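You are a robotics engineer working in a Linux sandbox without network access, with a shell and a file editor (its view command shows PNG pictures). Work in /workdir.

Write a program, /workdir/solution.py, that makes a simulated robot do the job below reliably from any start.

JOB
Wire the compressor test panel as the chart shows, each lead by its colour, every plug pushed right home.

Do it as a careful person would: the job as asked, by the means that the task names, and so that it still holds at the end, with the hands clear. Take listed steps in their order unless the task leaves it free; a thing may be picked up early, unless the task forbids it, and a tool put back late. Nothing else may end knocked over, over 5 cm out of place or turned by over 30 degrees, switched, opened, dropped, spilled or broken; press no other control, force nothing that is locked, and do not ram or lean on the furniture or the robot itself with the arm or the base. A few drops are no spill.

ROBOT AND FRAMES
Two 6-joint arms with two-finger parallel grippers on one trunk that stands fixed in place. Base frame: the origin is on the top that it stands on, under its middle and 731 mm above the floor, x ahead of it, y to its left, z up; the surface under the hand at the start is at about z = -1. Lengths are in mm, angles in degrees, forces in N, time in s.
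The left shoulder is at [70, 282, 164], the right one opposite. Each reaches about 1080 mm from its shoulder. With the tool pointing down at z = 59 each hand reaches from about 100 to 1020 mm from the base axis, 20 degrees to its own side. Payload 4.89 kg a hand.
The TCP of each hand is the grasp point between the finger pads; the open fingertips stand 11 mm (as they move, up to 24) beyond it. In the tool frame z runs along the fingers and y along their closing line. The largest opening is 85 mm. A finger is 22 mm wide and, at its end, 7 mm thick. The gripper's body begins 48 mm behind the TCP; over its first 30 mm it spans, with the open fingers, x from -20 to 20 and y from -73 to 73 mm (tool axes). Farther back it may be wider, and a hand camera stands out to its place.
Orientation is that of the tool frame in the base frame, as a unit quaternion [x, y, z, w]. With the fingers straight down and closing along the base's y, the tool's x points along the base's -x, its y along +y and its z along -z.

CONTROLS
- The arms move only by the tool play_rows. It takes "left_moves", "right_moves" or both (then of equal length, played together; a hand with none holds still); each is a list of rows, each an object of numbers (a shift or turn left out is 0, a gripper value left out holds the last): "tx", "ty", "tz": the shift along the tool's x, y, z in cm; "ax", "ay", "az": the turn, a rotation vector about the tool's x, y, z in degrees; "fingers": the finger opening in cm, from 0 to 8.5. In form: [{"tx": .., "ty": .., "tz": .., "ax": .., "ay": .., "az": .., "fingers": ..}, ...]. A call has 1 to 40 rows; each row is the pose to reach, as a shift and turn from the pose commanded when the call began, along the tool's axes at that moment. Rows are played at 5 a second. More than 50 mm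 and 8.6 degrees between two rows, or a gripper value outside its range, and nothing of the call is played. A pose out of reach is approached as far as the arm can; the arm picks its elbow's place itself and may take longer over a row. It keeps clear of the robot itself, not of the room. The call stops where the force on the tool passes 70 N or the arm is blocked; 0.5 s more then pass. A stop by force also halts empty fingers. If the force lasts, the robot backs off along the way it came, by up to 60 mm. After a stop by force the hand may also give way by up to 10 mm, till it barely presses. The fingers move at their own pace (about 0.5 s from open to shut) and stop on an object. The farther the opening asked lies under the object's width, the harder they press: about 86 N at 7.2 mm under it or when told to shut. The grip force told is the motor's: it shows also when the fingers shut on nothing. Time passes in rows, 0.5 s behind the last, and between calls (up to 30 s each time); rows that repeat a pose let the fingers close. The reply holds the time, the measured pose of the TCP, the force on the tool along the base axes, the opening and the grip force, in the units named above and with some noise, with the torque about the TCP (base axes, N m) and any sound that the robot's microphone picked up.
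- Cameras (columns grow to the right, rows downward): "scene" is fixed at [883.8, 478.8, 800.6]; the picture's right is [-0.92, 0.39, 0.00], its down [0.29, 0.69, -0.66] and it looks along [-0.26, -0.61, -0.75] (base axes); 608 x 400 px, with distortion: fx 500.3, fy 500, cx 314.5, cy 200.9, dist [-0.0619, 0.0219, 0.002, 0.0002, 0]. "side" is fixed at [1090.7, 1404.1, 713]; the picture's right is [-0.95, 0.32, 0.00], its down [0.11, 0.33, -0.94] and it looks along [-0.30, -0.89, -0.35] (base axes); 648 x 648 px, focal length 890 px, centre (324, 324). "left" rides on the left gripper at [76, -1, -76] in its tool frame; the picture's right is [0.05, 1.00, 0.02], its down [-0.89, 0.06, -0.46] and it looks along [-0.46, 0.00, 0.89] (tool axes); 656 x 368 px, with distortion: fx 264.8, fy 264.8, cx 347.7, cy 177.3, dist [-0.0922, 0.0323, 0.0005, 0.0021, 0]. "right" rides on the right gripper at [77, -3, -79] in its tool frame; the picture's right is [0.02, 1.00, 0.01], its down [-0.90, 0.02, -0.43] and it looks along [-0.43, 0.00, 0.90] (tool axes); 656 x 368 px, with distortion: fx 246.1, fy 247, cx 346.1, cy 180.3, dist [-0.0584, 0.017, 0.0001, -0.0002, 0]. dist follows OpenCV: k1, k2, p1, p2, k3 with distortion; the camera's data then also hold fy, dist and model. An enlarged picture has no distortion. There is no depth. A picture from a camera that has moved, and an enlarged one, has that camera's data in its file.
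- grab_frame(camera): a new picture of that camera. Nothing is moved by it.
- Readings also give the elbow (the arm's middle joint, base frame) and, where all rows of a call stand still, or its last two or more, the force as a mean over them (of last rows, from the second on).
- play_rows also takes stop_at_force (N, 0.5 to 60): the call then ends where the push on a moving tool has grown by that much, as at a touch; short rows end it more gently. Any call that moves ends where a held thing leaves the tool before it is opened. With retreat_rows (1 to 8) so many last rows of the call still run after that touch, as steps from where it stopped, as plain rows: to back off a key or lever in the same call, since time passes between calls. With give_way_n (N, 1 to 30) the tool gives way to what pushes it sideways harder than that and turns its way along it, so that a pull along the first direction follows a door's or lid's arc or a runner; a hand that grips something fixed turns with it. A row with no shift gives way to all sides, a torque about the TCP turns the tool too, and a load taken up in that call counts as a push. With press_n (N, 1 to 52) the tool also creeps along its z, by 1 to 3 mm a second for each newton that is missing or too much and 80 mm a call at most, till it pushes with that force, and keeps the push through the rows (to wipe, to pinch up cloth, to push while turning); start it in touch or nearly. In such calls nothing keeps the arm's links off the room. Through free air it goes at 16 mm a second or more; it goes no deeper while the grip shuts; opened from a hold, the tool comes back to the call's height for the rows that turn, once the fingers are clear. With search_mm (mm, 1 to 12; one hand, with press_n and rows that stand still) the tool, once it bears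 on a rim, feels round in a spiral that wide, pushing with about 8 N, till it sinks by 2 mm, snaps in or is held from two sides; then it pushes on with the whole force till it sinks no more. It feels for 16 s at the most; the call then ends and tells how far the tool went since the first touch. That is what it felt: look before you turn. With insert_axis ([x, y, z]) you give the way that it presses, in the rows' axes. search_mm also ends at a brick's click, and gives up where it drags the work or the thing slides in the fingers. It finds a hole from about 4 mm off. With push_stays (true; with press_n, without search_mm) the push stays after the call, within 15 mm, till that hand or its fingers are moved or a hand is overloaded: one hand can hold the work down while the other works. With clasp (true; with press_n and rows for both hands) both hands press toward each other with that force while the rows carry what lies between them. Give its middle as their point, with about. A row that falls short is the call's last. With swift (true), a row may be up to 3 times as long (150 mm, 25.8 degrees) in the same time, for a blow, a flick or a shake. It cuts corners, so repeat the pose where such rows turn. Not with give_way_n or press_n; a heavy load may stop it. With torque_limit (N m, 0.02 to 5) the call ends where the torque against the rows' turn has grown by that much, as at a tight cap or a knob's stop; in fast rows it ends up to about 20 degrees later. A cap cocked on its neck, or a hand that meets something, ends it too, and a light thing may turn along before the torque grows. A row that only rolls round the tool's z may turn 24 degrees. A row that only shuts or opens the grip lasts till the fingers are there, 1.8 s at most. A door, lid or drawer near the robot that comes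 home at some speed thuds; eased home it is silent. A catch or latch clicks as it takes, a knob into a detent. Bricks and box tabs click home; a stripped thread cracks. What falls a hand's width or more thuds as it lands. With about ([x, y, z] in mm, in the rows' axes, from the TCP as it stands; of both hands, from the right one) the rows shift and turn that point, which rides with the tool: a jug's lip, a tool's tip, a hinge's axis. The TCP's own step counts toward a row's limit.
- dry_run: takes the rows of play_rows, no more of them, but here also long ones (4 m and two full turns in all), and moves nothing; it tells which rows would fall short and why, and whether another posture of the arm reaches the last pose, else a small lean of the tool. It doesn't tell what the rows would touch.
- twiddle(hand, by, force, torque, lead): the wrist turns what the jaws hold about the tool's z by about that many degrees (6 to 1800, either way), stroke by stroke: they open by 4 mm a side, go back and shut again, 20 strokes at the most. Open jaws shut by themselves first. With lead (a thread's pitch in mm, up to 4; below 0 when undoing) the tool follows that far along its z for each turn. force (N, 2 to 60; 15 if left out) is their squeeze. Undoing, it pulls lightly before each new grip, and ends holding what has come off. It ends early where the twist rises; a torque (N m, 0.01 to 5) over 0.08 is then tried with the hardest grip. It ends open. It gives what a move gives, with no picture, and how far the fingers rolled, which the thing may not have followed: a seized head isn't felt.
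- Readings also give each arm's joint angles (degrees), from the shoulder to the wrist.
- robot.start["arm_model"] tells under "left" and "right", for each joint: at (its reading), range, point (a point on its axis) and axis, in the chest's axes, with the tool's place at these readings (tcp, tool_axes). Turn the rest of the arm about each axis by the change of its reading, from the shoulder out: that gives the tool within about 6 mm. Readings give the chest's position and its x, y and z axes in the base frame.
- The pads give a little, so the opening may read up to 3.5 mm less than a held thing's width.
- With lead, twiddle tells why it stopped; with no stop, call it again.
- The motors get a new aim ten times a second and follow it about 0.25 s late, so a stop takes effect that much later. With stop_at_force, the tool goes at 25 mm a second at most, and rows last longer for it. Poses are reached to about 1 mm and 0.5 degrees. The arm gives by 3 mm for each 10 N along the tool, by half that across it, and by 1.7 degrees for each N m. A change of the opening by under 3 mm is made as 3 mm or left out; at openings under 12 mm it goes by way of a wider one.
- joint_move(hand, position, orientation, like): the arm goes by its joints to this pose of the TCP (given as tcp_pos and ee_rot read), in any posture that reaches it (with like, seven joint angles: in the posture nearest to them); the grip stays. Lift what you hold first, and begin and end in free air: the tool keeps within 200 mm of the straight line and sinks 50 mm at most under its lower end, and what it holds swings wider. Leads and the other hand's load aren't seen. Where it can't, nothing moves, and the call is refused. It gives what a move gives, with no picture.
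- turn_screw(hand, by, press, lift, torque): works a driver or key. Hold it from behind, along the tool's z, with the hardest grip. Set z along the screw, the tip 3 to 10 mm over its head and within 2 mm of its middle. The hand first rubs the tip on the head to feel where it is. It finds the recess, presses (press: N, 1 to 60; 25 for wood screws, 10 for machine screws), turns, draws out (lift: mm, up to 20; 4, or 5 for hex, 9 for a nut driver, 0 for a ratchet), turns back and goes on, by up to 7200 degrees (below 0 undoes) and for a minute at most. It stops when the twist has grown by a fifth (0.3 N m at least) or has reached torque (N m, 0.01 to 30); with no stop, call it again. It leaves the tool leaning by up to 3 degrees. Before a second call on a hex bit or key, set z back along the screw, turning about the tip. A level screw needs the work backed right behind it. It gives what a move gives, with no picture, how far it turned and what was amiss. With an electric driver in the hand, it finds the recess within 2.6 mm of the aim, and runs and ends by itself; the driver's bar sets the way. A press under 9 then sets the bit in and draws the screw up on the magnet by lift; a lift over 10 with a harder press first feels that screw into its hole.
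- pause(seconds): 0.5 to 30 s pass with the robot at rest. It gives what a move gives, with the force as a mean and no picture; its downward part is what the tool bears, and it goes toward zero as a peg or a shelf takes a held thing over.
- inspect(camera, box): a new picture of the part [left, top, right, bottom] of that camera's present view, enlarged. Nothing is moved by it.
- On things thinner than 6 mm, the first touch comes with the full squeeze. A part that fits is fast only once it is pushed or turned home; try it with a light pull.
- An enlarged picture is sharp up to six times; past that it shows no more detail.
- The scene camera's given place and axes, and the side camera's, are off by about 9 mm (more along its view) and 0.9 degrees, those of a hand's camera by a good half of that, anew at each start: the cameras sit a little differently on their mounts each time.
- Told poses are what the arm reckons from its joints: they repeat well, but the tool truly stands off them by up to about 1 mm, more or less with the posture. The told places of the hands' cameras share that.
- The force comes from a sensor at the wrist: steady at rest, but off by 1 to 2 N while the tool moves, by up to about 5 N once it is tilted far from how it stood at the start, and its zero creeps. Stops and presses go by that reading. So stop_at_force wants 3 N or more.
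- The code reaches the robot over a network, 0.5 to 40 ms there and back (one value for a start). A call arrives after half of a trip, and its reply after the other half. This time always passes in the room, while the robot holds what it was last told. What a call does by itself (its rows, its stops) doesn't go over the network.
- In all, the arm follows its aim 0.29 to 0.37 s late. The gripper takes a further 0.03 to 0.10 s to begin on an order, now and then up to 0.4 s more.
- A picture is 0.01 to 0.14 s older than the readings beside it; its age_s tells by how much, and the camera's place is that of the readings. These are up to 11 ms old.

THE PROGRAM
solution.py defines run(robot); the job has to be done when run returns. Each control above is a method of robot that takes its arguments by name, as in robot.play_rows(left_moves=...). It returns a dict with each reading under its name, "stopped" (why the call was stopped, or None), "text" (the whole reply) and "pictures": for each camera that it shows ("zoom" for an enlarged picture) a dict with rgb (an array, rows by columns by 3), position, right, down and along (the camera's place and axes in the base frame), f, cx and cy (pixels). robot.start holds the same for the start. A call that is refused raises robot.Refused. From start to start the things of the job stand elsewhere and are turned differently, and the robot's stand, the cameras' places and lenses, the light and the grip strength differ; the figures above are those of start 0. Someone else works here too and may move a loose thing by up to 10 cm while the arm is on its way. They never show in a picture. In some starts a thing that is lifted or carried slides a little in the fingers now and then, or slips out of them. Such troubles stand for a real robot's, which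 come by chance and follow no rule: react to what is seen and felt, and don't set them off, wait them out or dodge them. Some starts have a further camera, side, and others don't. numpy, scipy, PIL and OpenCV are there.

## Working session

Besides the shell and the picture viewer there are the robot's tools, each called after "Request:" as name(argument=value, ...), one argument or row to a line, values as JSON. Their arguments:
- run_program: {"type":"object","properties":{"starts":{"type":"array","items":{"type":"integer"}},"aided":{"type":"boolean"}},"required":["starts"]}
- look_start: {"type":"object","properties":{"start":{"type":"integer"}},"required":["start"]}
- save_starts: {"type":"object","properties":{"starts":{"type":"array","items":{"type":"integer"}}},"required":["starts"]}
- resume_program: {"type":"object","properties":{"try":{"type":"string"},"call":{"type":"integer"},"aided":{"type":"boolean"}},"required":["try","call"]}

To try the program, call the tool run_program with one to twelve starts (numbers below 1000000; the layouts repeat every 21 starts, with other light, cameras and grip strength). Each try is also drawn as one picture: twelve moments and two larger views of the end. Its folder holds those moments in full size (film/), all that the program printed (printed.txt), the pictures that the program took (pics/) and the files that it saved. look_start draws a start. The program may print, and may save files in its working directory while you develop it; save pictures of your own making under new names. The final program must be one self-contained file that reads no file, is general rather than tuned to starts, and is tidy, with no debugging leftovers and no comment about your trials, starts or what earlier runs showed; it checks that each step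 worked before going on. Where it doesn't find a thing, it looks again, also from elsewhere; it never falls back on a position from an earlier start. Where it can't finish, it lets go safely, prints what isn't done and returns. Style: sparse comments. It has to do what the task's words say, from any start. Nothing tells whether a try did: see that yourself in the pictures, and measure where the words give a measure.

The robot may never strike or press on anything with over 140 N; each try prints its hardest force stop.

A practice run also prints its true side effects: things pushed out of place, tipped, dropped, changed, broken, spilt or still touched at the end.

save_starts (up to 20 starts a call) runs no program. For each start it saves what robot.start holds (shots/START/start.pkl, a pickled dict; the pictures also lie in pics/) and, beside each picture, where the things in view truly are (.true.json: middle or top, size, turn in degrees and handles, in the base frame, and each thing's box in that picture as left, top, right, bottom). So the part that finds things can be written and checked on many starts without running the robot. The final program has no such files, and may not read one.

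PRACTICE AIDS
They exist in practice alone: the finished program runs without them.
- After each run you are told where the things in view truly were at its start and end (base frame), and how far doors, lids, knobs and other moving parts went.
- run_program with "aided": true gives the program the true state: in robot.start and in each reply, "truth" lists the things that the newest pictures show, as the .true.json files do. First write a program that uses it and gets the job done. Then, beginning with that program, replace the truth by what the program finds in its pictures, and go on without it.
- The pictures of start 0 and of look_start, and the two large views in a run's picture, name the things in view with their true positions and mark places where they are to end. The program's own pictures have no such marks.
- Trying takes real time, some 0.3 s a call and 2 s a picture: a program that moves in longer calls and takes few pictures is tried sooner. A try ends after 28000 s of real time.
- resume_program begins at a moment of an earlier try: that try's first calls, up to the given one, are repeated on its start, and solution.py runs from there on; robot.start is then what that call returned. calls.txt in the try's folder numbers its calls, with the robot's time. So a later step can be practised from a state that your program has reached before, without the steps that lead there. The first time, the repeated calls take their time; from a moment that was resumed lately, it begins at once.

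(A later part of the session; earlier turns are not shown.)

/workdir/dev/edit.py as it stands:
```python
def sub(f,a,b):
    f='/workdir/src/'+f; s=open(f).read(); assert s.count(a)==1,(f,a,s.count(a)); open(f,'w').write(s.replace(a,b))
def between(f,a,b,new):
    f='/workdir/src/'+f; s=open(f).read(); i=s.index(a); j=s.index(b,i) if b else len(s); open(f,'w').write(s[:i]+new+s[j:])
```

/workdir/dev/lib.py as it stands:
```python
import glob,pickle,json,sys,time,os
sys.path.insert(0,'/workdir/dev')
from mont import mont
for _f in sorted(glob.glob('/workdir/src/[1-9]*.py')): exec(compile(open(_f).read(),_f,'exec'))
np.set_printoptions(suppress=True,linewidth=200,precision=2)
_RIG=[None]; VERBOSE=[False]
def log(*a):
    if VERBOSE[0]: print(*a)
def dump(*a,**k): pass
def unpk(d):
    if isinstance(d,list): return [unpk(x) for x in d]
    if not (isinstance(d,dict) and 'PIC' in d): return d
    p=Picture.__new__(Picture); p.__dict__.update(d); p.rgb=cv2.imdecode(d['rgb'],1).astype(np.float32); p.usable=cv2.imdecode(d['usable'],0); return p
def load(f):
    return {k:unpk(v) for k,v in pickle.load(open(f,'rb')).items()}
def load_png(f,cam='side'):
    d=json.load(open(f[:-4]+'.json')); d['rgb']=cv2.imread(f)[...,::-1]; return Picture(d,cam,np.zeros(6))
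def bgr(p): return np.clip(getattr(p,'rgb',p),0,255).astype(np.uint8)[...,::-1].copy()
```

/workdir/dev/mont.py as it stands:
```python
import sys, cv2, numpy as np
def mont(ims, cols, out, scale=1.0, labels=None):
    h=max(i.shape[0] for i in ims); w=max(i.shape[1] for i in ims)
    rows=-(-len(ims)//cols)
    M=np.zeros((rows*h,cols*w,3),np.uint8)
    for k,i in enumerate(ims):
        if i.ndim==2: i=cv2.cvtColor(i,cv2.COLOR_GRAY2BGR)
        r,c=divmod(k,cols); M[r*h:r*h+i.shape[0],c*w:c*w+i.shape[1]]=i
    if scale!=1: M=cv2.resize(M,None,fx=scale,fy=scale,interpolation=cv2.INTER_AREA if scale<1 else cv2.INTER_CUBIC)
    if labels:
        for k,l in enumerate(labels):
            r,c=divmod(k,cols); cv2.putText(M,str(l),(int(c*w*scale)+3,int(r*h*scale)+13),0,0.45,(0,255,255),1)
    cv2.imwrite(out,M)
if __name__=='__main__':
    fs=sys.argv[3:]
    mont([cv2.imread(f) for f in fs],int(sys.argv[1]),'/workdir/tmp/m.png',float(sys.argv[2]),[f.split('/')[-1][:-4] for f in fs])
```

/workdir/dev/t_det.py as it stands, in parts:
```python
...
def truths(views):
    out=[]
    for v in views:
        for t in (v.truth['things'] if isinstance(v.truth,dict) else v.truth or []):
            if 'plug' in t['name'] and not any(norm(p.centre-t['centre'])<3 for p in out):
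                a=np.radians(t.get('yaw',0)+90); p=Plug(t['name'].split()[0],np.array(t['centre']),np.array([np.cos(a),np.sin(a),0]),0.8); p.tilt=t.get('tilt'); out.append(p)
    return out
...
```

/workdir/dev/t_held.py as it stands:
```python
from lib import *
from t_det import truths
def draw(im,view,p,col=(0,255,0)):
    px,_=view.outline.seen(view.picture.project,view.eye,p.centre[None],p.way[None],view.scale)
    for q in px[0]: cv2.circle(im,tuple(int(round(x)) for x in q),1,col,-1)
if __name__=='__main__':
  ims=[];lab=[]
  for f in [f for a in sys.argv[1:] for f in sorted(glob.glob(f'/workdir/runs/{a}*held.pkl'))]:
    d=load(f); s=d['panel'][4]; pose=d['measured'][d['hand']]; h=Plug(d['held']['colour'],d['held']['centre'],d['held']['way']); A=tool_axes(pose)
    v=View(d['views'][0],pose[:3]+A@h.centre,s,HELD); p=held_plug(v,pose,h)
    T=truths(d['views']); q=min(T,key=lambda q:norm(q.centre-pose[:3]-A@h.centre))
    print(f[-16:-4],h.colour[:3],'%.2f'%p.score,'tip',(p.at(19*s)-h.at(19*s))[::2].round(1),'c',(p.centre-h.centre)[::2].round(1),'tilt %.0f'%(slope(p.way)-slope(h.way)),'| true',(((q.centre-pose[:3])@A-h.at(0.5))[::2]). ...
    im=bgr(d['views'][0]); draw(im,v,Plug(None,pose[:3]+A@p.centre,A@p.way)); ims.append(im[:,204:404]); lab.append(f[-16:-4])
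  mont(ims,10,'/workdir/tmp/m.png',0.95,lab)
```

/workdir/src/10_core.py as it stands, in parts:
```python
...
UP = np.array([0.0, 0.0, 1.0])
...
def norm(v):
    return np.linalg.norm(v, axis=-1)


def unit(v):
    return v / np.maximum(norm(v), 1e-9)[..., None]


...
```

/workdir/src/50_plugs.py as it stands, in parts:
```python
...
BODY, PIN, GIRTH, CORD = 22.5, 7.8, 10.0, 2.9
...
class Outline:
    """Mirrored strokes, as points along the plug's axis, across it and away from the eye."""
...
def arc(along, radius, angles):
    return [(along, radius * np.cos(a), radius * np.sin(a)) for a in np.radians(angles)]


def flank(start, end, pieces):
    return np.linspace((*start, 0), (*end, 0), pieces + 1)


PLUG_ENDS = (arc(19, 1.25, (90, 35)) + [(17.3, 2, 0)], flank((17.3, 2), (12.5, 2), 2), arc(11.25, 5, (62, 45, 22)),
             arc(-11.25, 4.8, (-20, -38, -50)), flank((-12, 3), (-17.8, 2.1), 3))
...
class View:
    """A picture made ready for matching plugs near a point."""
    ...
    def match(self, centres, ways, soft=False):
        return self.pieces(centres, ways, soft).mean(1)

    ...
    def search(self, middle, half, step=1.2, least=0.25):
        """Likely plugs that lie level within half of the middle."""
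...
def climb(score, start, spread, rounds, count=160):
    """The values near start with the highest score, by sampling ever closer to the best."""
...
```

View /workdir/tmp/m.png

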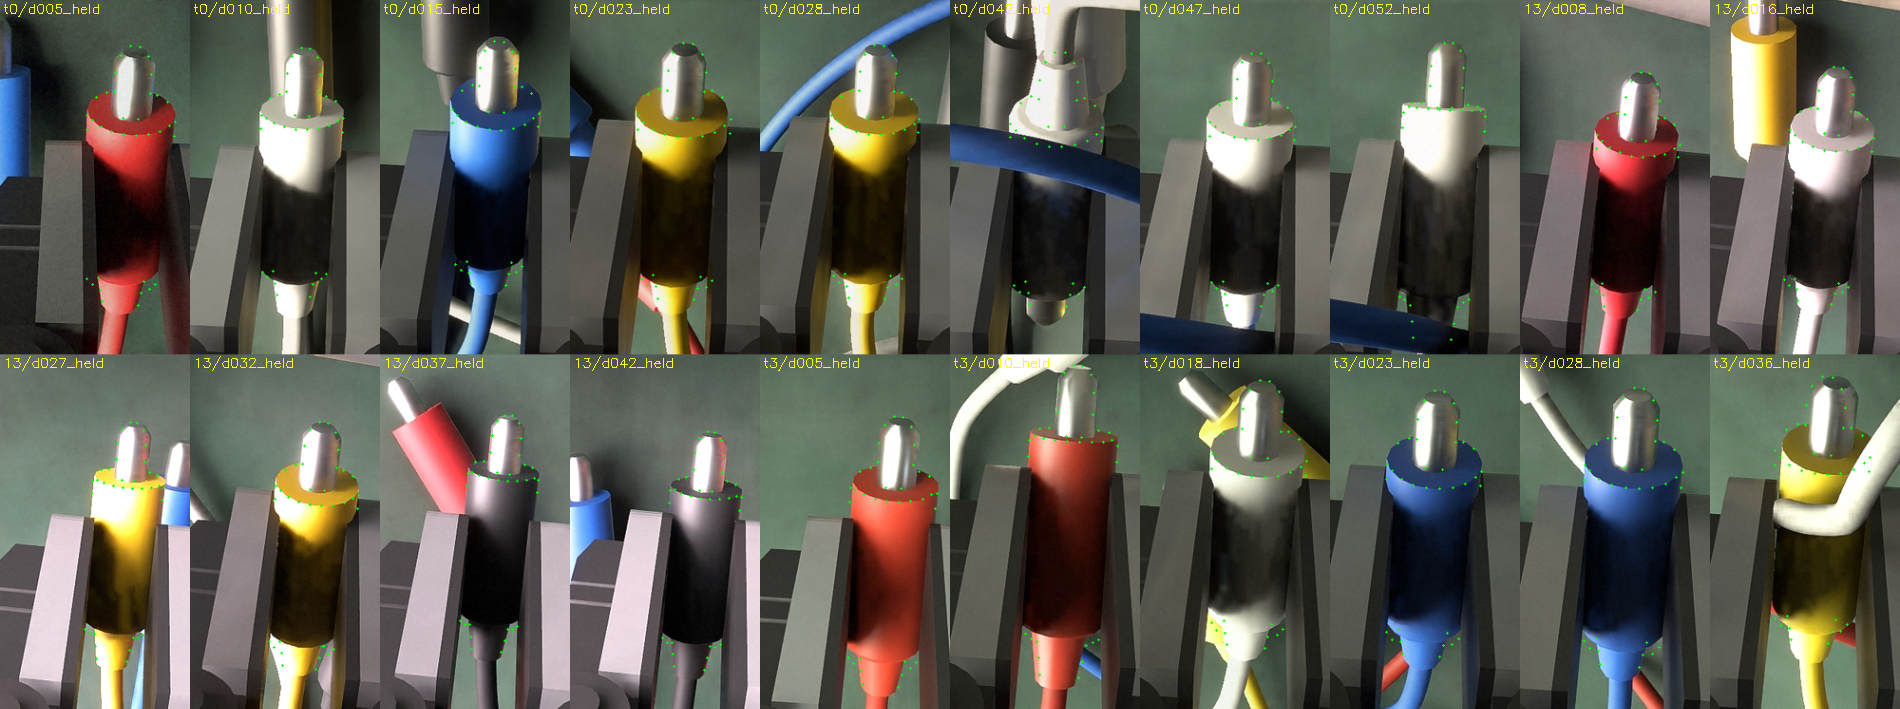

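```bash
cd /workdir/dev && cat > t_dims.py <<'E'
from lib import *
from t_det import truths
data=[]
for f in sorted(glob.glob('/workdir/runs/012*/d0[0-4]*hover.pkl')):
    d=load(f); s=d['panel'][4]; p=d['plug']; v=View(d['views'][0],p['centre'],s)
    q=min(truths(d['views']),key=lambda q:norm(q.centre-p['centre']))
    if q.tilt!=90: continue
    g=v.search(p['centre'],8,0.8)
    if not g: continue
    g=max(g,key=lambda p:p.score); ac=np.cross(UP,g.way)
    pl=lambda x:(g.centre+x[:,:2]@[g.way,ac],unit(g.way+x[:,2:]*ac))
    x,sc=climb(lambda x:v.match(*pl(x)),np.zeros(3),(.7,.5,.05),7); c,w=pl(x[None])
    if sc>0.6: data.append((v,c,w))
print(len(data))
def scan(name,fn,vals):
    r=[]
    for a in vals:
        o=Outline(fn(a)); t=0
        for v,c,w in data: v.outline=o; t+=v.match(c,w)[0]
        r.append(t/len(data))
    r=np.array(r); k=np.maximum(r-0.8*r.max(),0); print(name,round(float((k*vals).sum()/k.sum()),2),round(r.max(),2))
L=lambda c:np.linspace(c-0.8,c+0.8,41)
scan('body r',lambda a:flank((10,a),(-10,a),8),L(5)); scan('pin r',lambda a:flank((17,a),(13,a),3),L(2))
scan('front',lambda a:arc(a,5,(62,45,22)),L(11.25)); scan('rear',lambda a:arc(a,4.8,(-20,-38,-50)),L(-11.25))
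scan('tip',lambda a:arc(a,1.25,(90,50)),L(19)); scan('chamf',lambda a:[(19,1.25,0),(a,2.15,0)],L(17.3))
scan('boot13',lambda a:flank((-12.5,a+.1),(-14,a-.1),1),L(2.9)); scan('boot17',lambda a:flank((-16.2,a+.1),(-17.7,a-.1),1),L(2.2)); scan('cord',lambda a:flank((-19,a),(-22,a),2),L(1.45))
E
python t_dims.py
```

```text
23
body r 5.09 0.83
pin r 2.0 0.67
front 11.22 0.74
rear -10.87 0.61
tip 18.91 0.53
chamf 17.02 0.65
boot13 3.01 0.76
boot17 2.4 0.75
cord 1.41 0.82
```

```bash
cd /workdir/dev && python - <<'E'
from edit import *
between('50_plugs.py','PLUG_ENDS =','class Plug','''PLUG_ENDS = (arc(18.95, 1.25, (90, 35)) + [(17.1, 2.1, 0)], flank((17.1, 2.1), (12.5, 2.1), 2),
             arc(11.25, 5.1, (62, 45, 22)), arc(-10.9, 4.8, (-20, -36, -48)), flank((-12, 3.2), (-17.8, 2.25), 3))
LYING = Outline(*PLUG_ENDS, flank((10.8, 5.1), (-10.4, 5.1), 8), flank((-18.5, CORD / 2), (-26, CORD / 2), 3))
HELD = Outline(*PLUG_ENDS, flank((11.25, 5.1), (7.5, 5.1), 2), arc(11.25, 5.1, (-20, -40, -58, -75, -90)),
               arc(11.25, 2.1, (-30, -90)))


''')
E
python t_held.py '012_start0/d0' '012_start13/d0[0-4]' '012_start3/d0' | cut -c1-100
```

```text
t0/d005_held red 0.76 tip [-1.  -0.3] c [-1.  -0.1] tilt -0 | true [0.3 0.2] 0
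t0/d010_held whi 0.83 tip [ 1.1 -2.3] c [ 1. -2.] tilt -1 | true [ 1.1 -0.6] 0
t0/d015_held blu 0.62 tip [ 0.8 -0.4] c [0.8 0.2] tilt -1 | true [ 3.8 -1.5] 4
t0/d023_held yel 0.77 tip [-0.6 -1.7] c [-0.6 -1.7] tilt -0 | true [-0.2 -0.2] 0
t0/d028_held yel 0.75 tip [-0.2 -2. ] c [-0.2 -3.5] tilt 4 | true [-0.4 -0.8] -3
t0/d042_held whi 0.39 tip [ 0.1 -1. ] c [ 0.1 -1.6] tilt 1 | true [-0.3 -0.1] 0
t0/d047_held whi 0.79 tip [ 0.3 -4.8] c [ 0.1 -3.6] tilt -3 | true [ 0.8 -2.3] 3
t0/d052_held whi 0.89 tip [-2.5  4.7] c [-0.1 -2.6] tilt 20 | true [ 0.7 -2. ] -20
13/d008_held red 0.68 tip [ 0.6 -2.1] c [ 0.6 -2.6] tilt 1 | true [ 0.5 -0. ] 0
13/d016_held whi 0.79 tip [ 1.  -1.7] c [ 1.  -1.7] tilt 0 | true [ 0.9 -0.5] 0
13/d027_held yel 0.88 tip [-0.9 -0.6] c [-0.9 -0.6] tilt -0 | true [ 0.3 -0.2] 0
13/d032_held yel 0.76 tip [ 0.3 -0.9] c [ 0.3 -2.7] tilt 5 | true [-0.1  0.2] -3
13/d037_held bla 0.78 tip [-0.5  0.8] c [-0.5  0.9] tilt -0 | true [1.1 0.1] 0
13/d042_held bla 0.79 tip [-2.2 -1. ] c [-2.2 -0.8] tilt -0 | true [-1.6  0.1] 0
t3/d005_held red 0.84 tip [-3.6 -0.2] c [-3.6  0.1] tilt -1 | true [-2.8 -0.5] 0
t3/d010_held red 0.87 tip [-3.5 11.7] c [-1.4  2. ] tilt 24 | true [0.4 0.7] -24
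t3/d018_held whi 0.78 tip [-0.2 -0.7] c [-0.2 -0.6] tilt -0 | true [-0.2 -0.8] 0
t3/d023_held blu 0.80 tip [ 0.  -1.5] c [ 0.  -1.5] tilt -0 | true [ 0.6 -1.2] 0
t3/d028_held blu 0.83 tip [-1.1  0.3] c [-1.1  0.2] tilt 0 | true [-0.6  0. ] 0
t3/d036_held yel 0.69 tip [0.5 0.8] c [0.5 0.8] tilt 0 | true [0.7 0.7] 0
```

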